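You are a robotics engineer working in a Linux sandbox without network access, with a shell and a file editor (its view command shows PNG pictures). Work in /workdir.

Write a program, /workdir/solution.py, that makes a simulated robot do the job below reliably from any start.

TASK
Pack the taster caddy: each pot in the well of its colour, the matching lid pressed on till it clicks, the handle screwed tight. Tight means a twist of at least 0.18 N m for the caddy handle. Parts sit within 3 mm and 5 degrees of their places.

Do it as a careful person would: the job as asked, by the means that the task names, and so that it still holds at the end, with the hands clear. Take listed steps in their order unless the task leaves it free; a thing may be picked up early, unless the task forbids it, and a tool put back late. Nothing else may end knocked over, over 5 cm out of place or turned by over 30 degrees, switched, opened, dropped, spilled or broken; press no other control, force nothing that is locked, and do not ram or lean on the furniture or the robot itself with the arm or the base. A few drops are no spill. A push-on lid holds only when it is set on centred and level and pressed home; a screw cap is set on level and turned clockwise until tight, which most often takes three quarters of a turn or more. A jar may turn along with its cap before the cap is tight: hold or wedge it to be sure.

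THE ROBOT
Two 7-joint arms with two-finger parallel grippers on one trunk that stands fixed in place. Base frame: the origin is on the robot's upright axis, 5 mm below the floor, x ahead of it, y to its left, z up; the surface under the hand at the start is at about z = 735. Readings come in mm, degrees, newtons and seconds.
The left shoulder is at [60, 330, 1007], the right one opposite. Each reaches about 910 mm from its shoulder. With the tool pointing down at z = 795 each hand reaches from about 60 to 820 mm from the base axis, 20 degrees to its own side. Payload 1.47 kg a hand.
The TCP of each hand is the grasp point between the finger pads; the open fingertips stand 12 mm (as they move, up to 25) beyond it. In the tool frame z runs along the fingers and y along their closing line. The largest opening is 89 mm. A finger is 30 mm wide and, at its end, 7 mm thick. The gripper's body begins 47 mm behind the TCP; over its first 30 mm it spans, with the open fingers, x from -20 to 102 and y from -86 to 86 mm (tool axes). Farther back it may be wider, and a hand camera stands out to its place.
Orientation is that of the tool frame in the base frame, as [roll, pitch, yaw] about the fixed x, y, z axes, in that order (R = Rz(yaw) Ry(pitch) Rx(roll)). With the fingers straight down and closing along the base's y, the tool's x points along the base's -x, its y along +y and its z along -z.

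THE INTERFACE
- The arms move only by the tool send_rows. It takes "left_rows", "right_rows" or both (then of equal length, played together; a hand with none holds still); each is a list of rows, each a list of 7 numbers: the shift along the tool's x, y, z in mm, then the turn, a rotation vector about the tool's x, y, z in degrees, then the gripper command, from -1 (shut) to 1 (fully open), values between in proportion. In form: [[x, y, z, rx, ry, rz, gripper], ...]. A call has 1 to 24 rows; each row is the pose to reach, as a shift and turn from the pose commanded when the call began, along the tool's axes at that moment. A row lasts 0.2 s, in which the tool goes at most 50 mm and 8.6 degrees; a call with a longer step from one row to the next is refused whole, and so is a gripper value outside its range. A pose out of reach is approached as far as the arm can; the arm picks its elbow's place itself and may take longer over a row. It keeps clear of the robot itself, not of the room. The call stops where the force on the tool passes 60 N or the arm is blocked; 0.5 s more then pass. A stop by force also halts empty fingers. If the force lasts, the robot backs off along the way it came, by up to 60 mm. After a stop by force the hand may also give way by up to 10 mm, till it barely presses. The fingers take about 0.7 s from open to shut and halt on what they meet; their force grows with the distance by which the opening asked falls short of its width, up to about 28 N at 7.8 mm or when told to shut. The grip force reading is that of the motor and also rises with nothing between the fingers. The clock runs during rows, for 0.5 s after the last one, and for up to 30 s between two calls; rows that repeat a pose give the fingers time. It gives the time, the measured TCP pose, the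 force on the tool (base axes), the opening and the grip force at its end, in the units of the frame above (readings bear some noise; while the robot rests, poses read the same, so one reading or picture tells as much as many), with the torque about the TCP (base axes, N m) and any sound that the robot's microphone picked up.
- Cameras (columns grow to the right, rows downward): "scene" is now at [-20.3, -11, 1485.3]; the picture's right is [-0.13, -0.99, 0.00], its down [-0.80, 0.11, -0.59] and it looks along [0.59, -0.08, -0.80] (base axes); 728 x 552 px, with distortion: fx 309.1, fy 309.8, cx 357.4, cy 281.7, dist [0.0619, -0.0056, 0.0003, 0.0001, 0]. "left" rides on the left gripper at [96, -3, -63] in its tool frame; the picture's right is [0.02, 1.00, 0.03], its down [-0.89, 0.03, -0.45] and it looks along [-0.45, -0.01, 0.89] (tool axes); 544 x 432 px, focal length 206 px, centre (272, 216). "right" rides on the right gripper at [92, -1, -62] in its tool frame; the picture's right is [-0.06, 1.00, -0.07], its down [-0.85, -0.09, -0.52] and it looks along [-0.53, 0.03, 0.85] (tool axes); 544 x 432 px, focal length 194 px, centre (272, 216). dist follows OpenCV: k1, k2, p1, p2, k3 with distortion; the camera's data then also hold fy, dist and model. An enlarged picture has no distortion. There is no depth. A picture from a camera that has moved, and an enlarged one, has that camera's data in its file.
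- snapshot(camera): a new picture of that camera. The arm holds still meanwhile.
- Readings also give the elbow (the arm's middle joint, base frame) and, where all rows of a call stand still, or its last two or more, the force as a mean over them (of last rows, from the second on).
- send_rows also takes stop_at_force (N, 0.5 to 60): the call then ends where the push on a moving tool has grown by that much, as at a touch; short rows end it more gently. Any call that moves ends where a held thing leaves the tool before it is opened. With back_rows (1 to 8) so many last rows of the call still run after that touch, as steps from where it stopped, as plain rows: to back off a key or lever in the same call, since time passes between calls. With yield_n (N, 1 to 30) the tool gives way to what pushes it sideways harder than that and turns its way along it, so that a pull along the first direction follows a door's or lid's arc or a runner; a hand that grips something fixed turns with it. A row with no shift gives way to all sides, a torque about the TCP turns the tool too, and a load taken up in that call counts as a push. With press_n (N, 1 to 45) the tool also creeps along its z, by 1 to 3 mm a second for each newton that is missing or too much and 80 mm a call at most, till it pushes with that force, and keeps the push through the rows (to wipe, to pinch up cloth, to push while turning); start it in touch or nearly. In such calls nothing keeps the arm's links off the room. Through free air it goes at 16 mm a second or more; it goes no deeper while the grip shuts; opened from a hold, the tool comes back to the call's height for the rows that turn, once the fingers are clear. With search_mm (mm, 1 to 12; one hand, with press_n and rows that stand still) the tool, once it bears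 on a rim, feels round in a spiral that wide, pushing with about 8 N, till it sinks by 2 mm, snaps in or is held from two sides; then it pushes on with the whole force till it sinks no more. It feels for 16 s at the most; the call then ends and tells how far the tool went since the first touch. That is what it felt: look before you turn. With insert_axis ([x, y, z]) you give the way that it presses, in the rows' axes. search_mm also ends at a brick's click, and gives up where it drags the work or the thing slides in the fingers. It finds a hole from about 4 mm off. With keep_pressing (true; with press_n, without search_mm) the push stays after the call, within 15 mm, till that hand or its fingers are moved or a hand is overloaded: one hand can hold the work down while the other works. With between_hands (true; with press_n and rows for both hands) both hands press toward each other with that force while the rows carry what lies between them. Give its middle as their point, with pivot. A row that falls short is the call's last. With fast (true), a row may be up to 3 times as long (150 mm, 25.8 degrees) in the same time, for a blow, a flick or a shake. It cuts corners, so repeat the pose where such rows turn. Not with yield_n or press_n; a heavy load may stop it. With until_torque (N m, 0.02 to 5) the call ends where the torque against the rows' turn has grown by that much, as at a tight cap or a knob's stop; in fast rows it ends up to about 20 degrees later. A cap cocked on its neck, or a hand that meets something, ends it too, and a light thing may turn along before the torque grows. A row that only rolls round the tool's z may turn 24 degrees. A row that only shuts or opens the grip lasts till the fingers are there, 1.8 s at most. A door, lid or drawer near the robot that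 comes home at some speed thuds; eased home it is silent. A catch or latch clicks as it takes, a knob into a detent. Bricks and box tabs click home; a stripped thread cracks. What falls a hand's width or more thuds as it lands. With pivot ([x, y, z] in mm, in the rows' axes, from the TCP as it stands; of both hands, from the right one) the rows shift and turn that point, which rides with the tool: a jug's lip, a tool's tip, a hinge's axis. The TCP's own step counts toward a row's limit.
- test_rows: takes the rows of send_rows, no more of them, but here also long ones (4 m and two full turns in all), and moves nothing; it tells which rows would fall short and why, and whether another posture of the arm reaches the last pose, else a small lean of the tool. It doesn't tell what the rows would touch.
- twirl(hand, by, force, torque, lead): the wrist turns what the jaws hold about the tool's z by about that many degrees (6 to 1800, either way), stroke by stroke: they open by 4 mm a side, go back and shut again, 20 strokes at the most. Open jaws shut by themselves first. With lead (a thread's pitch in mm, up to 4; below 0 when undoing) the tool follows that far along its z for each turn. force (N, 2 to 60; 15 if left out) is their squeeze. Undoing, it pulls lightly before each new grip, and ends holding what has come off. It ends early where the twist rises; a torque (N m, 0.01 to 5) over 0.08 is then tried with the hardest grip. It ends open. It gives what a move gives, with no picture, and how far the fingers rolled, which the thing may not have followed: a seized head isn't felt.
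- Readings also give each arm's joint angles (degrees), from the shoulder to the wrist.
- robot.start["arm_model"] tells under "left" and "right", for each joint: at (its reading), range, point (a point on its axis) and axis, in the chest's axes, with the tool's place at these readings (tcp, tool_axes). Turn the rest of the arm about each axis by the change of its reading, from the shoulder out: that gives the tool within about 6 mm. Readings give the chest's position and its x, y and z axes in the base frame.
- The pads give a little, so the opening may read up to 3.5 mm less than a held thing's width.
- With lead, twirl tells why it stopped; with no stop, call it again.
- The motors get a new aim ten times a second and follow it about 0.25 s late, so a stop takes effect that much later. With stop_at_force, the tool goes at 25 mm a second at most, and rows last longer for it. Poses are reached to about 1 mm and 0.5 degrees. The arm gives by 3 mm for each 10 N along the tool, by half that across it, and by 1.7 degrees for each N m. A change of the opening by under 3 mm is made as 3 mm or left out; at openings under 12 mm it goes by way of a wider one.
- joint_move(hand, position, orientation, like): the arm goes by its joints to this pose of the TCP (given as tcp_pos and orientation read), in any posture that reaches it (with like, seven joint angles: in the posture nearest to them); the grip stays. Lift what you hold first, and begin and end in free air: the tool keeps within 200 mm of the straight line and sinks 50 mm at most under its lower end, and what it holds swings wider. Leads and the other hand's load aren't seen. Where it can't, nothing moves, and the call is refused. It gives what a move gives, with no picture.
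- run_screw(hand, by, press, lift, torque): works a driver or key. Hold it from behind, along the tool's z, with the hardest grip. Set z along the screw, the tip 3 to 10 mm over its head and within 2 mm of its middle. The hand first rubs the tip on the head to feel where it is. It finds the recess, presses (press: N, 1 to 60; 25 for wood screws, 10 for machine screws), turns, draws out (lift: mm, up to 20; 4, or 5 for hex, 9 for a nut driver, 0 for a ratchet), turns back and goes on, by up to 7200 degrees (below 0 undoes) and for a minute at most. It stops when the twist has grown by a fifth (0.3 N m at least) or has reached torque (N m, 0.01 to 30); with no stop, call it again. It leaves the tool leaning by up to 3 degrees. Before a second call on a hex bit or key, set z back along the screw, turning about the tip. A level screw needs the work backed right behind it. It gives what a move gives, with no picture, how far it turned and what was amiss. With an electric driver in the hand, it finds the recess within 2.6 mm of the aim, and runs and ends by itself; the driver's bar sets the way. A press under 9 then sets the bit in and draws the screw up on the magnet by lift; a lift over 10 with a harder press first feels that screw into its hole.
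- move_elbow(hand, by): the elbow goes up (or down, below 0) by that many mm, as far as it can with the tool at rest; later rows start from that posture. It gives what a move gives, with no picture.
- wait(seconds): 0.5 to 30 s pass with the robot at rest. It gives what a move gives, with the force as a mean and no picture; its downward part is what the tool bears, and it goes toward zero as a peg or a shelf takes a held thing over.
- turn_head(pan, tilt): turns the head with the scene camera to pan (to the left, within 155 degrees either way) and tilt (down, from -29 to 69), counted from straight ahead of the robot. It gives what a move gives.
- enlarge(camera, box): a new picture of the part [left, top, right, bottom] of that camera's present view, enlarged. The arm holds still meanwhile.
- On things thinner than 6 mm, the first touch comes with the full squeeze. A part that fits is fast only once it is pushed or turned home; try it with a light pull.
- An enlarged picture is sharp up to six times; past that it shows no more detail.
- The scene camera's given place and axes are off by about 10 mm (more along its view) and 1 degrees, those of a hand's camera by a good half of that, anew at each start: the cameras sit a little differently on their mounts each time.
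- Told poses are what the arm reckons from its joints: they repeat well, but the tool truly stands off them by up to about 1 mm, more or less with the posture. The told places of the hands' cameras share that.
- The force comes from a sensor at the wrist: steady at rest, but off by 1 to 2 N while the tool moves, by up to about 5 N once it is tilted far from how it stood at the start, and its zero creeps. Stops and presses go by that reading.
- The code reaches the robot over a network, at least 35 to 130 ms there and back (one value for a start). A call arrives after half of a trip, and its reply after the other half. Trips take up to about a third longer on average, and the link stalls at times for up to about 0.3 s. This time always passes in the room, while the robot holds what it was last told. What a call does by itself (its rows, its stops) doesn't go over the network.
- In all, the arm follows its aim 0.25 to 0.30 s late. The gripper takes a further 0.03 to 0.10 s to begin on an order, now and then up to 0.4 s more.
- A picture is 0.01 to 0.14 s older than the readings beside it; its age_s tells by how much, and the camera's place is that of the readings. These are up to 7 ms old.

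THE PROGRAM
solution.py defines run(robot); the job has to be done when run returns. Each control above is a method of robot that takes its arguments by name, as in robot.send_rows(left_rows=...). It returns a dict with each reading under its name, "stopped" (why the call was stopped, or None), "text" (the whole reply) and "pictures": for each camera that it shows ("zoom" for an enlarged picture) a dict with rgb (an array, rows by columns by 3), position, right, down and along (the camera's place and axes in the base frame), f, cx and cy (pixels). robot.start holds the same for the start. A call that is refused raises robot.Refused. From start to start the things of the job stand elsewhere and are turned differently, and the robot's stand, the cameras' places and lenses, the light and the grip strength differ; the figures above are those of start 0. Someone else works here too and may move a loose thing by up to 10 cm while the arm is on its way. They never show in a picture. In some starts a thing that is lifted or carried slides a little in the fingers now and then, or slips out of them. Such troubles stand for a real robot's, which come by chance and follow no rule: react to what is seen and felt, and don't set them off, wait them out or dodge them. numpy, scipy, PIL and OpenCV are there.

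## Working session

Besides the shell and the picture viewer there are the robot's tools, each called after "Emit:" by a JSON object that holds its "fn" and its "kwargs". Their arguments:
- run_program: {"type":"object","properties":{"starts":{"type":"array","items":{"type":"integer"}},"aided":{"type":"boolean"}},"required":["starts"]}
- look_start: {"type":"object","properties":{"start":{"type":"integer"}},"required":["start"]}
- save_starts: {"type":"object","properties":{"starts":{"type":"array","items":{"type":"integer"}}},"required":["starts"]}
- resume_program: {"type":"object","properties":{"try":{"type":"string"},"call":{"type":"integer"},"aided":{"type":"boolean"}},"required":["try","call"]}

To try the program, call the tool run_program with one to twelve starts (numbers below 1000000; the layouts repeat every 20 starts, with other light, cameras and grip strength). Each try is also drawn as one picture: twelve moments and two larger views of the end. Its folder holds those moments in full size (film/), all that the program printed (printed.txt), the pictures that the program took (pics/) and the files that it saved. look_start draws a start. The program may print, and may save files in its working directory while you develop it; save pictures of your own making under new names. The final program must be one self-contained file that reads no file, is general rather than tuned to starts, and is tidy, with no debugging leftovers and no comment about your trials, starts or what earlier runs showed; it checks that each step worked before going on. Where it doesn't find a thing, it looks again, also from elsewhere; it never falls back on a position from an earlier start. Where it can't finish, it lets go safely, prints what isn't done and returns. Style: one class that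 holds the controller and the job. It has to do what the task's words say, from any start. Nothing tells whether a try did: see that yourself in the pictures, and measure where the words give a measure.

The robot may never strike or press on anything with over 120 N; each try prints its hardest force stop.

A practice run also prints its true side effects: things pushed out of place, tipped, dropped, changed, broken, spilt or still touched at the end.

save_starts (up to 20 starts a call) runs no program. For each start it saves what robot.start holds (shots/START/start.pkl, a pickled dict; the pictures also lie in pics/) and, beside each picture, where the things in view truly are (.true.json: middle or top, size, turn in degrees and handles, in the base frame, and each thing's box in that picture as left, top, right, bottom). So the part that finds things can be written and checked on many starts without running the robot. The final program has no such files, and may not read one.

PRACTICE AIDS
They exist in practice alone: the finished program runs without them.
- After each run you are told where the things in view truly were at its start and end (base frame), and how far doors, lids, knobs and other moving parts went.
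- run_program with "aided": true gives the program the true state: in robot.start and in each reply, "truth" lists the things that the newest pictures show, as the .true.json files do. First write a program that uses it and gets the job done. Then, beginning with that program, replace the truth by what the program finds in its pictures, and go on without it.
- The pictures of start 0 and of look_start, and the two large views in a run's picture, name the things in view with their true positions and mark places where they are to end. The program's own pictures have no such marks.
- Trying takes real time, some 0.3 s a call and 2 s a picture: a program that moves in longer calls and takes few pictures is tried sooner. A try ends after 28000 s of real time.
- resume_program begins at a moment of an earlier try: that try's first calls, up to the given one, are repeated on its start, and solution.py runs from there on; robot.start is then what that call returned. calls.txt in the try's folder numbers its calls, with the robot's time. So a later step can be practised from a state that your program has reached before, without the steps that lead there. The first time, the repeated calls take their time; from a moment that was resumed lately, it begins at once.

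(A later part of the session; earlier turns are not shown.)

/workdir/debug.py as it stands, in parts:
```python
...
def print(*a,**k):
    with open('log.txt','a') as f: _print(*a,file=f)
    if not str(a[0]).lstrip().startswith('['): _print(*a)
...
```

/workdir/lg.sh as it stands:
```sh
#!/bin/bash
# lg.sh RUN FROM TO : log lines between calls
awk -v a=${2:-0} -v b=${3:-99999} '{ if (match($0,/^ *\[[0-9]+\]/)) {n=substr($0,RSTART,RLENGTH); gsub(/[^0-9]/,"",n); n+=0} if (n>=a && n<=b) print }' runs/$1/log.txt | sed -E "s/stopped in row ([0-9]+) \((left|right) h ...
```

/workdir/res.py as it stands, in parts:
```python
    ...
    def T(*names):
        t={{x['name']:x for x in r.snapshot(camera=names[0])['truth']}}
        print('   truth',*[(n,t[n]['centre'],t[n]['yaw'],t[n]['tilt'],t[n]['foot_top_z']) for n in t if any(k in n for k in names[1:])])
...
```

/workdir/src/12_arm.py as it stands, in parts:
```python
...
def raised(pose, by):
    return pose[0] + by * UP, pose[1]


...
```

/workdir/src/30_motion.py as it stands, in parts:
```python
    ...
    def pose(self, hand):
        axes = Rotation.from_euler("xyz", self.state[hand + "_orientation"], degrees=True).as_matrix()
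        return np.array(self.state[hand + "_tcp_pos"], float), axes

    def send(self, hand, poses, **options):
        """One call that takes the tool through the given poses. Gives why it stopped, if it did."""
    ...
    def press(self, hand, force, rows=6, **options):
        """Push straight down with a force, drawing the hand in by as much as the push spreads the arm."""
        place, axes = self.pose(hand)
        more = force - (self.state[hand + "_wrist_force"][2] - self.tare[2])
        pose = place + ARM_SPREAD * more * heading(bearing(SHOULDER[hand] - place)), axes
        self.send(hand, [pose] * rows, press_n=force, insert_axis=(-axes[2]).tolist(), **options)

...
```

```bash
cd /workdir; for s in 1 7 14 16; do echo == $s; ./lg.sh 019_start$s 0 9999 170 | grep -B2 -A0 "slipped\|didnt close" | grep -v "^--\|^Look"; done; ./lg.sh 019_start1 0 999 150 | grep -B13 "didnt click"; ./lg.sh 019_start16 0 999 150 | grep -B4 -A12 "isnt felt"
```

```text
== 1
[61] t98 pick_up: red pot left tilt 0 h 11.2 open 67 merit 27.0 margin 10.3 ease 23,42 w 50.7/51.0
 [63] {} p[601.1, 194.6, 834.4] F[-0.3, 0.0, 0.2] T[-0.01, -0.04, -0.02] w49.0 q7 -50.0 stopped in row 6 (left hand): the held thing left the tool; 
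[152] t250 pick_up: green pot left tilt 0 h 11.2 open 67 merit 24.9 margin 10.3 ease 36,6 w 50.0/51.0
 [154] {} p[675.0, 141.1, 874.9] F[-0.3, 0.1, -0.1] T[0.01, -0.04, -0.02] w47.9 q7 -123.2 stopped in row 7 (left hand): the held thing left the tool; 
== 7
[208] t330 pick_up: orange lid right tilt 0 h -5.1 open 76 merit 21.5 margin 2.4 ease 41,30 w 60.0/60.1
 [210] {} p[594.4, 13.5, 833.2] F[0.9, -0.2, -0.4] T[0.01, 0.13, 0.0] w0.0 q7 -45.9 stopped in row 4 (right hand): the held thing left the tool; 
== 14
[59] t97 pick_up: green pot left tilt 0 h 11.9 open 70 merit 27.5 margin 11.8 ease 40,28 w 54.0/54.1
 [60] {} p[709.4, 279.8, 819.9] F[-0.6, 0.3, -0.1] T[-0.06, -0.09, 0.0] w51.3 q7 -78.9 stopped in row 4 (left hand): the held thing left the tool; 
[306] t480 recognise: 1 cream lid [ 632.8 -372.9 736.1] tilt 0.0 sc 0.67 r 0.84 ERR [0.8 0.1 1.1] T0
[310] t485 recognise: 2 cream lid [ 632.6 -372.9 735.9] tilt 0.0 sc 0.66 r 0.82 ERR [0.6 0.1 0.9] T0
[366] t570 pick_up: handle right tilt 90 h 4.3 open 37 merit 27.2 margin 21.2 ease 20,24 w 20.5/20.6
 [368] {} p[591.4, -261.1, 782.5] F[-0.2, 0.1, 0.1] T[-0.01, -0.02, 0.01] w0.0 q7 -66.2 stopped in row 9 (right hand): the held thing left the tool; 
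== 16
[231] t453 recognise: 2 green lid [684.7 430.7 751.6] tilt 13.2 sc 0.80 r 0.99 ERR [-0.3 -0.3 -0.4] T13
[234] t461 pick_up: green lid left tilt 10 h -3.4 open 74 merit 18.8 margin 2.2 ease 46,31 w 57.5/57.6
[239] t470 check_hold: green lid [687.4 7. 830.7] tilt 0.2 sc 0.64 r 0.99 ERR [-0.6 0. -0.3] T1 d [-0.6 0.1 -0.2] [-0. -0. -0.]
[239] t470 follow_caddy: True caddy [629.7 44.7 765.9] tilt 0.0 sc 0.73 r 0.00 ERR [-0.3 -0.3 -0.2] T0 yaw 12.2
 [244] {saf: 3.0} p[689.2, 4.3, 822.1] F[-0.7, 0.6, 0.6] T[-0.06, -0.11, 0.02] w57.5 q7 -47.2 TOUCH 20
 [245] {press_n: 7} p[690.0, 4.0, 821.9] F[-1.5, 1.2, 6.9] T[0.11, -0.06, 0.03] w57.5 q7 -47.0 
 [254] {saf: 3.0} p[691.2, -3.2, 836.8] F[-0.4, 0.5, 0.7] T[-0.04, -0.03, -0.01] w13.6 q7 -53.3 TOUCH 14
[254] t492 touch_top: green lid -0.1
 [255] {press_n: 13} p[691.4, -3.3, 836.3] F[-1.9, 1.4, 13.3] T[0.09, 0.13, 0.0] w13.9 q7 -53.3 
 [256] {press_n: 21} p[692.1, -3.5, 836.4] F[-3.9, 2.1, 21.1] T[0.18, 0.25, 0.0] w13.9 q7 -53.4 
 [257] {press_n: 29} p[692.4, -3.5, 836.2] F[-6.7, 4.0, 28.9] T[0.23, 0.35, 0.0] w14.3 q7 -53.4 
 [258] {press_n: 37} p[692.3, -3.7, 836.1] F[-8.4, 5.2, 37.6] T[0.43, 0.53, 0.01] w15.0 q7 -53.3 
 [259] {press_n: 45} p[692.6, -3.0, 836.9] F[-3.2, 2.1, 4.9] T[0.0, 0.13, -0.01] w10.5 q7 -53.2 stopped in row 6 (left hand): the arm was blocked; the
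Looking again: the green lid didnt click.
 [400] {press_n: 12} p[596.5, -258.6, 872.1] F[-2.0, 0.1, 13.5] T[0.01, 0.19, 0.18] w35.2 q7 96.2 
 [401] {press_n: 12} p[596.4, -258.6, 872.0] F[0.5, -0.7, 12.5] T[-0.05, 0.22, 0.29] w35.2 q7 97.2 
 [402] {press_n: 12} p[596.3, -258.6, 872.0] F[0.5, 0.3, 12.5] T[-0.05, 0.19, 0.38] w35.2 q7 98.1 
[402] t720 tighten: 0.37
Looking again: the handle isnt felt in its seat.
[417] t739 follow_caddy: True caddy [ 596.6 -257.8 766.4] tilt 0.0 sc 0.71 r 0.00 ERR [-0.4 0.2 -0.1] T0 yaw 72.8
[417] t739 search: scene handle:0.98
[420] t760 recognise: 1 handle [ 597.1 -257.8 823.6] tilt 0.0 sc 0.50 r 0.86 ERR [ 0.1 0.2 -0.4] T0
[424] t763 recognise: 2 handle [ 597.1 -257.9 824.1] tilt 0.0 sc 0.49 r 0.86 ERR [0.1 0.1 0.1] T0
[428] t770 pick_up: handle right tilt 0 h 43.0 open 64 merit 28.9 margin 39.9 ease 39,39 w 36.0/36.1
[433] t774 check_hold: handle [ 597. -258.3 855.8] tilt 0.3 sc 0.37 r 0.86 ERR [ 1. -1.3 0.8] T0 d [ 1.3 -0.1 0.1] [ 0. -0. -0.]
[433] t774 follow_caddy: False caddy [ 596.6 -257.8 766.4] tilt 0.0 sc 0.71 r 0.00 ERR [ 0.6 -0.8 -31.1] T0 yaw 72.8
[435] t776 follow_caddy: False caddy [ 596.6 -257.8 766.4] tilt 0.0 sc 0.71 r 0.00 ERR [ 0.6 -0.8 -31.1] T0 yaw 72.8
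Looking again: the caddy isnt where it was.
 [436] {saf: 3.0} p[596.9, -258.2, 873.8] F[-0.1, -0.2, -8.6] T[0.07, -0.04, 0.02] w36.0 q7 79.3 TOUCH 10
[442] t785 follow_caddy: True caddy [ 597.2 -257.8 766.4] tilt 0.0 sc 0.72 r 0.00 ERR [ 0.2 0.2 -0.1] T0 yaw 72.8
[442] t785 search: scene handle:0.99
```

```bash
cd /workdir; ./lg.sh 019_start14 310 328 150; grep "\[259\]" runs/019_start1/log.txt | cut -c100-; cat > tmp/x.py <<'E'
T('left','lid')
E
python3 res.py runs/019_start1 254 tmp/x.py; ./lg.sh 019_start1 0 999 150 | grep "touch_top\|heard"
```

```text
[310] t485 recognise: 2 cream lid [ 632.6 -372.9 735.9] tilt 0.0 sc 0.66 r 0.82 ERR [0.6 0.1 0.9] T0
Looking again: the fingers didnt close on the cream lid.
[319] t497 follow_caddy: True caddy [700.4 -51.6 749.3] tilt 0.0 sc 0.76 r 0.00 ERR [ 1.4 -0.6 -0.2] T0 yaw 67.4
[319] t497 search: scene handle:1.10 cream lid:1.03
[322] t508 recognise: 1 cream lid [ 611.3 -283.7 736. ] tilt 0.0 sc 0.69 r 0.86 ERR [ 0.3 -0.7 1. ] T0
[325] t512 recognise: 2 cream lid [ 611.3 -283.7 735.9] tilt 0.0 sc 0.67 r 0.83 ERR [ 0.3 -0.7 0.9] T0
[328] t520 pick_up: cream lid right tilt 20 h -2.4 open 77 merit 15.3 margin 2.4 ease 26,25 w 60.4/61.1
0.5 q7 -53.2 stopped in row 6 (left hand): the arm was blocked; the comma  
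state from call 239
[254] t492 touch_top: green lid -0.1
[328] t625 touch_top: orange lid 1.4
 [329] {press_n: 13} p[573.4, 82.0, 834.7] F[-1.6, -1.2, 12.2] T[0.05, -0.01, 0.0] w13.9 q7 -51.1 [heard: snap] 
 [363] {press_n: 7} p[596.2, -16.2, 822.7] F[-1.3, 1.6, 6.4] T[-0.07, 0.02, -0.02] w57.5 q7 2.1 [heard: snap] 
[372] t692 touch_top: cream lid 0.1
[414] t752 touch_top: red lid 1.2
 [415] {press_n: 13} p[670.8, 108.1, 838.0] F[-3.1, -1.2, 11.7] T[-0.02, -0.01, -0.09] w13.9 q7 -51.4 [heard: snap] 
```

Emit:
{"fn": "resume_program", "kwargs": {"try": "runs/019_start1", "call": 254, "aided": true}}

```text
start 1: the program ran to its end; ended at 493 s after 2 calls; force stops 0; side effects: caddy lid green is still touched; picture: runs/020_start1/film.png
truly, at the start (base frame, mm): taster caddy middle [629.0, 45.0, 760.0], turned -78.0 degrees; red cracker pot middle [541.0, 281.0, 776.0], turned -60.0 degrees; green cracker pot middle [665.0, 253.0, 776.0], turned 13.0 degrees; orange cracker pot middle [618.0, -144.0, 776.0], turned -67.0 degrees; cream cracker pot middle [539.0, -214.0, 776.0], turned -16.0 degrees; red pot lid middle [745.0, -222.0, 754.0], turned 58.0 degrees; green pot lid middle [685.0, 431.0, 752.0], turned 49.0 degrees; orange pot lid middle [524.0, 172.0, 754.0], turned -153.0 degrees; cream pot lid middle [731.0, 274.0, 754.0], turned -79.0 degrees; caddy handle middle [769.0, -116.0, 761.0], turned 44.0 degrees; caddy parts board middle [645.0, -202.0, 744.0], turned 86.0 degrees; caddy parts board middle [574.0, 298.0, 744.0], turned 110.0 degrees
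truly, at the end (base frame, mm): taster caddy middle [630.0, 45.0, 760.0], turned -78.0 degrees; red cracker pot middle [668.0, 102.0, 778.0], turned -79.0 degrees; green cracker pot middle [689.0, 6.0, 778.0], turned -111.0 degrees; orange cracker pot middle [572.0, 83.0, 778.0], turned -43.0 degrees; cream cracker pot middle [593.0, -13.0, 778.0], turned -3.0 degrees; red pot lid middle [745.0, -222.0, 754.0], turned 58.0 degrees; green pot lid middle [689.0, 6.0, 803.0], turned 12.0 degrees; orange pot lid middle [524.0, 172.0, 754.0], turned -153.0 degrees; cream pot lid middle [784.0, 349.0, 745.0], turned -63.0 degrees; caddy handle middle [769.0, -116.0, 761.0], turned 46.0 degrees; caddy parts board middle [645.0, -202.0, 744.0], turned 86.0 degrees; caddy leaflet middle [964.0, 96.0, 872.0], turned -80.0 degrees; caddy parts board middle [574.0, 298.0, 744.0], turned 110.0 degrees; brown mailer right front ear middle [541.0, -650.0, 741.0], turned to -0.0 degrees (shut 90.0, open 0.0); brown mailer right inner wall middle [573.0, -752.0, 741.0], turned to 0.0 degrees (shut 90.0, open 0.0); brown mailer right wall top middle [591.0, -728.0, 741.0], turned to 0.0 degrees (shut 90.0, open 0.0)
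truly, parts that move: brown mailer right front ear turns from 90 (shut) to 0 (open) degrees: -0 at the start, -0 to -0 on the way, -0 at the end; brown mailer right inner wall turns from 90 (shut) to 0 (open) degrees: 0 at the start, 0 to 0 on the way, 0 at the end; brown mailer right wall top turns from 90 (shut) to 0 (open) degrees: 0 at the start, 0 to 0 on the way, 0 at the end; brown mailer left front ear turns from 90 (shut) to 0 (open) degrees: -0 at the start, -0 to -0 on the way, -0 at the end; brown mailer left inner wall turns from 90 (shut) to 0 (open) degrees: 0 at the start, 0 to 0 on the way, 0 at the end; brown mailer left wall top turns from 90 (shut) to 0 (open) degrees: 0 at the start, 0 to 0 on the way, 0 at the end; brown mailer left outer wall turns from 90 (shut) to 0 (open) degrees: 0 at the start, 0 to 0 on the way, 0 at the end; brown mailer front wall turns from 90 (shut) to 0 (open) degrees: 0 at the start, 0 to 0 on the way, 0 at the end
   truth ('red pot lid', [745.0, -222.0, 754.0], 58.0, 0, [748.0, 760.0]) ('green pot lid', [689.0, 6.0, 803.0], 12.0, 0, [797.0, 809.0]) ('orange pot lid', [524.0, 172.0, 754.0], -153.0, 0, [748.0, 760.0]) ('cream pot lid', [784.0, 349.0, 745.0], -63.0, 0, [739.0, 751.0])
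```

```bash
cd /workdir; cat > tmp/x.py <<'E'
h='left'; s.held=None; s.opening[h]=14; s.tare=np.zeros(3)
for f in (13,25,37): s.press(h,f)
for k in range(9):
    o=s.send(h,[raised(s.pose(h),-0.4*j) for j in (1,2)]); print(s.state[h+'_wrist_force'],s.state[h+'_tcp_pos'],s.state[h+'_width'],o)
    if o or s.state[h+'_wrist_force'][2]>52: break
E
python3 res.py runs/019_start1 254 tmp/x.py
```

```text
state from call 239
```

Emit:
{"fn": "resume_program", "kwargs": {"try": "runs/019_start1", "call": 254}}

```text
start 1: the program ran to its end; ended at 507 s after 12 calls; force stops 0; side effects: caddy lid green is still touched; picture: runs/021_start1/film.png
truly, at the start (base frame, mm): taster caddy middle [629.0, 45.0, 760.0], turned -78.0 degrees; red cracker pot middle [541.0, 281.0, 776.0], turned -60.0 degrees; green cracker pot middle [665.0, 253.0, 776.0], turned 13.0 degrees; orange cracker pot middle [618.0, -144.0, 776.0], turned -67.0 degrees; cream cracker pot middle [539.0, -214.0, 776.0], turned -16.0 degrees; red pot lid middle [745.0, -222.0, 754.0], turned 58.0 degrees; green pot lid middle [685.0, 431.0, 752.0], turned 49.0 degrees; orange pot lid middle [524.0, 172.0, 754.0], turned -153.0 degrees; cream pot lid middle [731.0, 274.0, 754.0], turned -79.0 degrees; caddy handle middle [769.0, -116.0, 761.0], turned 44.0 degrees; caddy parts board middle [645.0, -202.0, 744.0], turned 86.0 degrees; caddy parts board middle [574.0, 298.0, 744.0], turned 110.0 degrees
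truly, at the end (base frame, mm): taster caddy middle [631.0, 44.0, 760.0], turned -78.0 degrees; red cracker pot middle [669.0, 102.0, 778.0], turned -79.0 degrees; green cracker pot middle [691.0, 6.0, 778.0], turned -111.0 degrees; orange cracker pot middle [573.0, 82.0, 778.0], turned -43.0 degrees; cream cracker pot middle [594.0, -14.0, 778.0], turned -3.0 degrees; red pot lid middle [745.0, -222.0, 754.0], turned 58.0 degrees; green pot lid middle [691.0, 5.0, 803.0], turned 12.0 degrees; orange pot lid middle [524.0, 172.0, 754.0], turned -153.0 degrees; cream pot lid middle [784.0, 349.0, 745.0], turned -63.0 degrees; caddy handle middle [769.0, -116.0, 761.0], turned 46.0 degrees; caddy parts board middle [645.0, -202.0, 744.0], turned 86.0 degrees; caddy leaflet middle [964.0, 96.0, 872.0], turned -80.0 degrees; caddy parts board middle [574.0, 298.0, 744.0], turned 110.0 degrees; brown mailer right front ear middle [541.0, -650.0, 741.0], turned to -0.0 degrees (shut 90.0, open 0.0); brown mailer right inner wall middle [573.0, -752.0, 741.0], turned to 0.0 degrees (shut 90.0, open 0.0); brown mailer right wall top middle [591.0, -728.0, 741.0], turned to 0.0 degrees (shut 90.0, open 0.0)
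truly, parts that move: brown mailer right front ear turns from 90 (shut) to 0 (open) degrees: -0 at the start, -0 to -0 on the way, -0 at the end; brown mailer right inner wall turns from 90 (shut) to 0 (open) degrees: 0 at the start, 0 to 0 on the way, 0 at the end; brown mailer right wall top turns from 90 (shut) to 0 (open) degrees: 0 at the start, 0 to 0 on the way, 0 at the end
```

```bash
cd /workdir && cut -c1-260 runs/021_start1/log.txt
```

```text
     [256] send_rows {'press_n': 13} p[691.5, -3.4, 836.5] F[-2.0, 1.4, 13.0] T[0.07, 0.09, 0.01] w13.6 q7 -53.4   
     [257] send_rows {'press_n': 25} p[692.2, -3.1, 836.0] F[-4.5, 2.7, 25.0] T[0.21, 0.31, -0.01] w13.9 q7 -53.5   
     [258] send_rows {'press_n': 37} p[692.6, -3.4, 835.7] F[-8.6, 5.0, 37.2] T[0.41, 0.45, 0.02] w15.0 q7 -53.4   
[-8.5, 4.5, 38.3] [692.6, -3.3, 835.7] 15.0 None
[-10.9, 4.9, 39.7] [692.2, -3.6, 835.2] 18.4 None
[-11.4, 5.7, 39.8] [692.3, -3.6, 835.6] 12.2 None
[-11.8, 5.7, 40.8] [692.4, -3.7, 835.6] 12.2 None
[-10.8, 5.8, 41.8] [692.3, -3.7, 835.6] 12.2 None
[-13.2, 6.3, 42.9] [692.5, -3.7, 835.6] 12.2 None
[-13.0, 6.4, 43.2] [692.6, -3.8, 835.6] 12.2 None
     [266] send_rows {} p[693.3, -3.7, 836.6] F[-2.7, 2.0, 3.9] T[-0.02, 0.12, -0.01] w11.2 q7 -53.0 stopped in row 2 (left hand): the arm was blocked; the comma  
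[-2.7, 2.0, 3.9] [693.3, -3.7, 836.6] 11.2 stopped in row 2 (left hand): the arm was blocked; the commanded pose is now the measured one
```

```bash
cd /workdir; ./lg.sh 019_start1 63 226 140 | grep -v "follow\|saf\|press_n" | awk '/search/{n++; if(n>1&&$4!="scene"){printf "."; next}} {print}' | cut -c1-140 | head -50
```

```text
 [63] {} p[601.1, 194.6, 834.4] F[-0.3, 0.0, 0.2] T[-0.01, -0.04, -0.02] w49.0 q7 -50.0 stopped in row 6 (left hand): the held thing left th
Looking again: the red pot slipped out of the fingers.
[68] t104 search: scene red pot:1.18 orange pot:1.14 red lid:1.09 orange lid:1.06 green pot:1.06 cream pot:1.06 green lid:1.02 handle:1.00
.[74] t135 recognise: 1 red pot [558.9 256.4 776.7] tilt 0.0 sc 0.70 r 1.20 ERR [-0.1 -0.6 0.7] T0
[78] t138 recognise: 2 red pot [559.1 256.3 776.7] tilt 0.0 sc 0.69 r 1.20 ERR [ 0.1 -0.7 0.7] T0
[81] t144 pick_up: red pot left tilt 0 h 11.2 open 67 merit 27.3 margin 10.3 ease 25,42 w 50.7/51.0
[86] t150 check_hold: red pot [666.2 102.1 812.3] tilt 0.1 sc 0.51 r 1.20 ERR [-0.8 -0.9 0.3] T1 d [-0.3 0.1 -0. ] [ 0. -0. -0.]
[99] t173 recognise: 1 orange pot [ 617.7 -143.3 776.4] tilt 0.0 sc 0.66 r 1.13 ERR [-0.3 0.7 0.4] T0
[103] t176 recognise: 2 orange pot [ 617.6 -143.5 776.2] tilt 0.0 sc 0.63 r 1.07 ERR [-0.4 0.5 0.2] T0
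[107] t182 pick_up: orange pot right tilt 0 h 11.2 open 67 merit 27.2 margin 10.3 ease 33,43 w 50.3/51.0
[112] t188 check_hold: orange pot [571.9 81. 812.9] tilt 0.4 sc 0.63 r 1.07 ERR [-0.1 0. 0.9] T0 d [ 0.4 -0.1 0.1] [ 0. 0. -0.]
[123] t206 recognise: 1 cream pot [ 539. -213.9 776. ] tilt 0.0 sc 0.57 r 0.93 ERR [-0. 0.1 0. ] T0
[126] t208 recognise: 2 cream pot [ 539. -213.9 776.2] tilt 0.0 sc 0.57 r 0.99 ERR [0. 0.1 0.2] T0
[129] t214 pick_up: cream pot right tilt 0 h 11.2 open 67 merit 27.1 margin 10.3 ease 24,37 w 49.6/51.0
[134] t220 check_hold: cream pot [590.9 -13. 812.2] tilt 0.3 sc 0.44 r 0.99 ERR [-0.1 -1. 0.2] T0 d [-0.6 0.2 -0. ] [-0. -0. -0.]
[145] t239 recognise: 1 green pot [664.4 252.6 776.5] tilt 0.0 sc 0.75 r 1.30 ERR [-0.6 -0.4 0.5] T0
[145] t239 recognise: 1 cream lid [730.5 273.3 755.2] tilt 0.0 sc 0.80 r 1.00 ERR [-0.5 -0.7 1.2] T0
[148] t244 recognise: 2 green pot [664.4 252.5 776.7] tilt 0.0 sc 0.74 r 1.26 ERR [-0.6 -0.5 0.7] T0
[148] t244 recognise: 1 cream lid [730.5 273.2 755.4] tilt 0.0 sc 0.80 r 1.00 ERR [-0.5 -0.8 1.4] T0
[152] t250 pick_up: green pot left tilt 0 h 11.2 open 67 merit 24.9 margin 10.3 ease 36,6 w 50.0/51.0
 [154] {} p[675.0, 141.1, 874.9] F[-0.3, 0.1, -0.1] T[0.01, -0.04, -0.02] w47.9 q7 -123.2 stopped in row 7 (left hand): the held thing left 
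Looking again: the green pot slipped out of the fingers.
[158] t257 search: scene red lid:1.09 orange lid:1.06 green lid:1.01 handle:0.99 green pot:0.70 cream lid:0.67
.....[180] t339 recognise: 1 green pot [683.6 -13.2 818.1] tilt 13.4 sc 0.57 r 0.99 ERR [ -68.4 -310.2 45.1] T165
[184] t344 recognise: 2 NONE green pot
Looking again: the green pot isnt where it was seen.
[188] t348 search: scene red lid:1.09 orange lid:1.06 green lid:1.01 handle:0.99 green pot:0.72 cream lid:0.65
...[202] t405 recognise: 1 green pot [750.7 296.9 769.1] tilt 14.7 sc 0.48 r 0.84 ERR [-1.3 -0.1 -3.9] T165
[202] t405 recognise: 1 cream lid [784. 347.9 747. ] tilt 0.0 sc 0.79 r 0.99 ERR [-0. -1.1 2. ] T0
[205] t410 recognise: 2 green pot [750.9 296.3 770.1] tilt 15.2 sc 0.46 r 0.76 ERR [-1.1 -0.7 -2.9] T165
[205] t410 recognise: 1 cream lid [784. 348.1 746.7] tilt 0.0 sc 0.79 r 0.99 ERR [-0. -0.9 1.7] T0
[209] t417 pick_up: green pot left tilt -14 h 11.2 open 67 merit 21.7 margin 7.6 ease 8,32 w 50.0/51.0
[214] t425 check_hold: green pot [686.3 6.9 852.7] tilt 0.7 sc 0.38 r 0.76 ERR [-0.7 -0.1 -3.3] T179 d [ 0.4 0.1 -0.1] [ 0. -0. -0.]
[217] t428 check_hold: green pot [684.4 6.6 804.6] tilt 4.1 sc 0.50 r 0.76 ERR [-2.6 -0.4 1.6] T179 d [ 1.3 0. -4.7] [ 0.2 -4.5 -0. ]
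```

```bash
cd /workdir && ls && wc -l src/*.py
```

```text
all.txt
base.py
build.py
debug.py
dev.py
ed.py
lg.sh
lst.py
meas.py
mk.py
mont.py
old
pics
res.py
runs
shots
solution.py
src
start0
t_arm.py
t_cal.py
t_col.py
t_item.py
t_parts.py
t_scene.py
t_tune.py
tmp
   55 src/00_head.py
   53 src/10_geom.py
  106 src/11_geom2.py
   80 src/12_arm.py
  143 src/20_vision.py
  167 src/21_find.py
   54 src/22_ground.py
   51 src/23_grips.py
  167 src/30_motion.py
  223 src/40_look.py
  156 src/50_plan.py
  156 src/60_job.py
   54 src/collect.py
 1465 total
```

```bash
cd /workdir && cat src/00_head.py src/10_geom.py src/11_geom2.py src/12_arm.py
```

```text
"""Pack the taster caddy: pots into their wells, lids clicked on, the handle screwed tight.

Things are found by matching the outlines of their shapes to the edges in the pictures.
The caddy's rings give the size of the kit and serve to calibrate the cameras.
Units are mm, degrees, newtons and newton metres; places are in the base frame.
"""
from itertools import permutations, product
from types import SimpleNamespace

import cv2
import numpy as np
from scipy import ndimage
from scipy.spatial.transform import Rotation

AHEAD, LEFT, UP = np.eye(3)
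SIDE = {"left": 1, "right": -1}
COLOURS = {"green": (-0.5, 0.7), "red": (1.0, 0.05), "orange": (0.6, 0.85), "cream": (0.1, 0.2)}

# The robot.
SHOULDER = {hand: np.array([60.0, 330.0 * side, 1007.0]) for hand, side in SIDE.items()}
UPPER_ARM, FOREARM, WRIST_OFFSET, HAND_LENGTH = 297.7, 351.2, 76.0, 247.0
UPPER_ARM_KINK, FOREARM_KINK = 10.2, 12.8
FULL_OPENING, SHUT_OPENING = 89.0, 14.0
WORK_X, WORK_Y, ROUGH_LEVEL = (200, 1100), (-760, 760), 735.0
SAFE_HEIGHT, ARM_SPREAD = 88.0, 0.1
HAND_CAMERA_DOUBT, SCENE_CAMERA_DOUBT = (5, 5, 12, 0.6, 0.6, 0.6), (15, 15, 15, 1, 1, 1)

# The kit at its nominal size. A round part is given along its axis, from its middle: the circles
# that show as edges (height, radius), its sides as pairs of those, and the cylinders (from, to,
# radius) that hide what lies behind them.
SHAPES = {
    "pot": dict(half=28.0, radius=25.0, score=0.58, seat=12.0, lying=(25, 0),
                circles=[(-26.2, 25.05), (-8.9, 25.15), (12.6, 25.25), (27, 25.05)],
                sides=[((-26, 25.1), (26, 25.1))], opaque=[(-25, 12, 24.5)], solid=[(-28, 28, 25)]),
    "lid": dict(half=6.0, radius=28.3, score=0.8, seat=37.0, circles=[(-5.4, 28.25), (4.9, 28.2)],
                sides=[((-5, 28.3), (4, 28.3))], opaque=[(-5.4, 4.9, 28.2)], solid=[(-6, 6, 28.3)]),
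    "handle": dict(half=53.0, radius=17.0, score=0.58, seat=57.2, lying=(16.2, 1.3),
                   circles=[(-53, 14.9), (-45.6, 14.9), (33, 16.9), (46.9, 16.9), (52.9, 13)],
                   sides=[((-53, 15), (-46, 15)), ((-44, 9.8), (24, 8.6)), ((25, 9), (33, 17)),
                          ((33, 17), (47, 17)), ((47, 17), (53, 13))],
                   opaque=[(-53, -45.6, 14.9), (-45, 53, 8.6), (29, 52.5, 13), (33, 46.9, 16.9)],
                   solid=[(-53, -44, 15), (-44, 28, 10), (28, 53, 17)]),
}
CADDY_HALF, CADDY_HEIGHT, WELL_PITCH, WELL_DEPTH = 85.0, 26.0, 48.0, 16.0
POT_SQUEEZE = 2.6  # A pot may be thin-walled, and would crack in the full grip.
STUD_HEIGHT, STUD_RADIUS = 14.0, 4.0
RING_INNER, RING_OUTER = 26.0, 34.0
CORNERS = np.array([[1.0, 1, 0], [-1, 1, 0], [-1, -1, 0], [1, -1, 0]])
BOARD_THICKNESS = 8.0
LEAFLET_HALF, LEAFLET_HEIGHT, LEAFLET_LEAN = 210.0, 270.0, 20.0
LEAST_OUTLINE, LEAST_RATING, SURE_RATING, CADDY_SCORE = 110.0, 0.5, 0.72, 0.5
CALIBRATION_STANCES = ((-150, 230, 15, -25), (-80, 300, 25), (-70, 200, 12, -20, -15), (-10, 220, 8, 20, 10))
SEARCH_STANCES = [(hand, *stance) for stance in ((60, 250, 0), (-100, 250, -100), (0, 0, 0), (0, 420, -60)) for hand in SIDE]
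TIGHT, FIRM, SETBACKS = 0.22, 0.32, 5


def unit(v):
    return v / (np.linalg.norm(v, axis=-1, keepdims=True) + 1e-12)


def across(v, axis):
    """The part of v that is square to a unit axis."""
    return v - (v @ axis)[..., None] * axis


def heading(yaw):
    return np.array([np.cos(np.radians(yaw)), np.sin(np.radians(yaw)), 0.0])


def bearing(v):
    return np.degrees(np.arctan2(v[1], v[0]))


def angle(a, b):
    return np.degrees(np.arccos(np.clip(unit(a) @ unit(b), -1, 1)))


def signed_angle(a, b, axis):
    return np.degrees(np.arctan2(np.cross(a, b) @ axis, a @ b))


def corner(a, b, opposite):
    """The angle between two sides of a triangle."""
    return np.degrees(np.arccos(np.clip((a * a + b * b - opposite ** 2) / (2 * a * b), -1, 1)))


def turn(axis, degrees=1.0):
    return cv2.Rodrigues(np.radians(degrees) * np.asarray(axis, float))[0]


def swing(a, b):
    """The least turn that takes direction a to direction b."""
    return turn(unit(np.cross(a, b)), angle(a, b))


def pointing_down(yaw):
    """Tool axes with the fingers down and the hand's camera looking towards yaw."""
    return turn(UP, yaw) @ np.diag([-1.0, 1.0, -1.0])


def leaning(yaw, degrees):
    """The turn that leans downward fingers towards yaw."""
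    return turn(heading(yaw - 90), degrees)


def turn_vector(axes):
    return Rotation.from_matrix(axes).as_rotvec(degrees=True)


def thing(kind, place, scale, axes=np.eye(3), colour=None):
    """A part or the caddy. A part's place is its middle, the caddy's the middle of its top."""
    return SimpleNamespace(kind=kind, place=np.array(place, float), scale=scale, axes=axes, colour=colour, score=0.0)


def moved(item, **changes):
    return SimpleNamespace(**{**vars(item), **changes})


def name_of(item):
    return f"{item.colour} {item.kind}" if item.colour else item.kind


def is_lying(item):
    return bool(abs(item.axes[2, 2]) < 0.6)


def circle(height, radius, spacing):
    """Points and tangents of a level circle round the z axis."""
    count = max(8, int(2 * np.pi * radius / spacing))
    a = np.arange(count) * 2 * np.pi / count
    return (np.c_[radius * np.cos(a), radius * np.sin(a), np.full(count, height)],
            np.c_[-np.sin(a), np.cos(a), np.zeros(count)])


def segment(a, b, spacing):
    """Points and tangents of a straight line."""
    count = max(1, int(np.linalg.norm(b - a) / spacing))
    return a + np.outer((np.arange(count) + 0.5) / count, b - a), np.tile(unit(b - a), (count, 1))


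def grid(half_x, half_y, step):
    """Level offsets, rows by columns by 3."""
    x, y = (step * np.arange(-int(half / step), int(half / step) + 1) for half in (half_x, half_y))
    return np.dstack([*np.meshgrid(x, y, indexing="ij"), np.zeros((len(x), len(y)))])


def hidden(points, eye, cylinder):
    """Which points a cylinder (middle, axis, half length, radius) hides from the eye."""
    middle, axis, half, radius = cylinder
    start, ray = points - middle, eye - points
    flat_start, flat_ray = across(start, axis), across(ray, axis)
    a, b = (flat_ray ** 2).sum(-1) + 1e-9, (flat_start * flat_ray).sum(-1)
    root = b * b - a * ((flat_start ** 2).sum(-1) - radius ** 2)
    width = np.sqrt(np.maximum(root, 0))
    ends = (np.array([[-half], [half]]) - start @ axis) / (ray @ axis + 1e-9)
    enter = np.maximum(np.maximum((-b - width) / a, ends.min(0)), 0)
    return (root > 0) & (enter < np.minimum(np.minimum((width - b) / a, ends.max(0)), 1))


def project(view, points):
    local = (points - view.eye) @ view.axes
    return local[..., :2] * (view.f / np.maximum(local[..., 2:], 1.0)) + view.centre


def framed(view, pixels, margin=3):
    return ((pixels > margin) & (pixels < view.size - 1 - margin)).all(-1)


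def sample(image, pixels):
    """Image values at an array (rows by columns by 2) of pixels; zero outside the image."""
    return cv2.remap(image, pixels.astype(np.float32), None, cv2.INTER_LINEAR)


def corrected(view, error):
    """A view with its camera shifted and turned by a six-part error in the camera's own axes."""
    return moved(view, eye=view.eye + view.axes @ error[:3], axes=view.axes @ turn(error[3:]))


def edge_field(view, blur):
    """Edge directions as doubled-angle vectors, about 1 long on any clear edge and spread by blur pixels."""
    blur = round(2 * blur) / 2
    if 0 not in view.fields:
        gx, gy = (cv2.Sobel(view.tone, cv2.CV_32F, *order, scale=0.125) for order in ((1, 0), (0, 1)))
        xx, yy, xy = (gx * gx).sum(2), (gy * gy).sum(2), (gx * gy).sum(2)
        floor = 4 * np.median((xx + yy)[view.rgb.any(2)]) + 2e-5
        view.fields[0] = np.dstack([xx - yy, 2 * xy]) / (cv2.dilate(xx + yy, np.ones((3, 3))) + floor)[..., None]
    if blur not in view.fields:
        view.fields[blur] = cv2.GaussianBlur(view.fields[0], (0, 0), blur) * np.float32(np.hypot(1, blur / 1.3))
    return view.fields[blur]


def normals(view, points, tangents):
    along = unit(project(view, points + 0.1 * tangents) - project(view, points))
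    return np.c_[along[:, 1], -along[:, 0]]


def nearest_edges(view, points, tangents, span):
    """For each outline point the likeliest edge within span pixels: its pixel, normal and weight."""
    pixels, normal = project(view, points), normals(view, points, tangents)
    steps = np.arange(-span - 1, span + 1.1, 0.5)
    line = pixels[:, None] + normal[:, None] * steps[:, None]
    beside = normal[:, None, ::-1] * [1, -1]
    profile = sum(sample(view.tone, line + k * beside) for k in (-1.5, 0, 1.5)) / 3
    slope = np.linalg.norm(profile[:, 2:] - profile[:, :-2], axis=2)
    doubled = np.c_[normal[:, 0] ** 2 - normal[:, 1] ** 2, 2 * normal[:, 0] * normal[:, 1]]
    clear = (sample(edge_field(view, 0), line[:, 2:-2]) * doubled[:, None]).sum(2).clip(0)
    left, top, right = slope[:, :-2], slope[:, 1:-1], slope[:, 2:]
    merit = clear * top ** 0.3 * (top >= left) * (top >= right) * np.exp(-(steps[2:-2] / span) ** 2)
    pick = np.arange(len(points)), merit.argmax(1)
    bulge = np.minimum(left[pick] - 2 * top[pick] + right[pick], -1e-9)
    offset = steps[2:-2][pick[1]] + 0.5 * np.clip(0.5 * (left[pick] - right[pick]) / bulge, -1, 1)
    weight = clear[pick] * (merit[pick] > 0) * (clear[pick] > 0.2) * framed(view, pixels, span + 3)
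    return pixels + normal * offset[:, None], normal, weight



def posture(hand, place, axes):
    """The elbow-up joint angles for a pose, and its ease: how far the arm stays inside its limits."""
    z, side = axes[:, 2], SIDE[hand]
    forearm = heading(bearing(place - SHOULDER[hand]))
    for _ in range(10):
        out = unit(across(forearm, z))
        wrist = place - HAND_LENGTH * z - WRIST_OFFSET * out - SHOULDER[hand]
        span, yaw, slope = np.linalg.norm(wrist), bearing(wrist), angle(wrist, UP)
        upper = slope - corner(span, UPPER_ARM, FOREARM) - UPPER_ARM_KINK
        lower = slope + corner(span, FOREARM, UPPER_ARM) + FOREARM_KINK
        forearm = leaning(yaw, -lower) @ UP
        unsettled = angle(out, across(forearm, z))
        if unsettled < 0.5:
            break
    bend = angle(forearm, z) * np.sign(forearm @ out)
    twist = signed_angle(heading(yaw + 90), np.cross(forearm, z), forearm)
    roll = signed_angle(out, axes[:, 0], -z)
    ease = min(UPPER_ARM + FOREARM - 8 - span, span - 200, 166 - abs(roll), bend - 14, 100 - abs(twist),
               90 - 30 * unsettled)
    return np.array([-side * yaw, upper, 0, lower - upper, -side * twist, bend, side * roll]), ease


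def pose_of(hand, joints):
    """The tool's pose at some joint angles."""
    side = SIDE[hand]
    upper = turn(UP, -side * joints[0]) @ turn(LEFT, joints[1]) @ turn(UP, -side * joints[2])
    lower = upper @ turn(LEFT, joints[3])
    wrist = lower @ turn(UP, -side * joints[4]) @ turn(LEFT, joints[5])
    place = (SHOULDER[hand] + UPPER_ARM * upper @ turn(LEFT, UPPER_ARM_KINK) @ UP
             + FOREARM * lower @ turn(LEFT, -FOREARM_KINK) @ UP + wrist @ [-WRIST_OFFSET, 0, HAND_LENGTH])
    return place, wrist @ turn(UP, 180 - side * joints[6])


def straight_way(hand, start, end, step):
    """Poses on the straight way from one pose to another, rolling round the side that the wrist allows."""
    yaws, leans, rolls = [], [], []
    for place, axes in (start, end):
        yaws.append(bearing(-swing(axes[:, 2], -UP) @ axes[:, 0]))
        leans.append(turn_vector(pointing_down(yaws[-1]).T @ axes))
        joints = posture(hand, place, axes)[0]
        rolls.append(SIDE[hand] * (joints[6] - joints[0]))
    roll = (yaws[1] - yaws[0] + 180) % 360 - 180
    length = np.linalg.norm(end[0] - start[0])
    if abs(roll) > 10 or length > 150:
        roll += 360 * round((rolls[1] - rolls[0] - roll) / 360)
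    count = int(max(length / step, np.hypot(roll, np.linalg.norm(leans[1] - leans[0])) / 6.5)) + 1
    return [(start[0] + k * (end[0] - start[0]),
             pointing_down(yaws[0] + k * roll) @ turn(leans[0] + k * (leans[1] - leans[0])))
            for k in np.arange(1, count + 1) / count]


def joint_way(hand, start, end):
    """A few poses between two others, on the way along which all joints turn evenly."""
    return [pose_of(hand, joints) for joints in np.linspace(posture(hand, *start)[0], posture(hand, *end)[0], 8)[1:-1]]


def raised(pose, by):
    return pose[0] + by * UP, pose[1]


def finger_length(opening):
    """How far the fingertips stand beyond the TCP."""
    return np.interp(opening, [0, 20, 35, 50, 62, 75, 89], [24.1, 25.2, 24.5, 22.8, 20.5, 17.4, 12.2])


def hand_balls(opening):
    """Balls (x, y, z, radius) in the tool's frame that fill the fingers, the hand's body and its camera."""
    y, z = opening / 2, finger_length(opening)
    half = [(x, y + 3.5, z - 3.5, 3.6) for x in (-12.5, -6, 0, 6, 12.5)]
    half += [(x, y + 7, z - back, 7) for x in (-9, 0, 9) for back in (13, 22, 31, 40)]
    half += [(0, y + 10, z - 54, 15), (0, y + 35, z - 76, 17), (0, 28, -70, 25), (-10, 12, -110, 48)]
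    middle = [(0, 0, -70, 25), (92, 0, -75, 26), (60, 0, -105, 14), (0, 0, -175, 48), (0, 0, -245, 60)]
    return np.vstack([half, np.array(half) * [1, -1, 1, 1], middle])


def lowest(pose, balls):
    """The height of the lowest point of some balls that ride on the tool."""
    return (pose[0][2] + balls[:, :3] @ pose[1][2] - balls[:, 3]).min()
```

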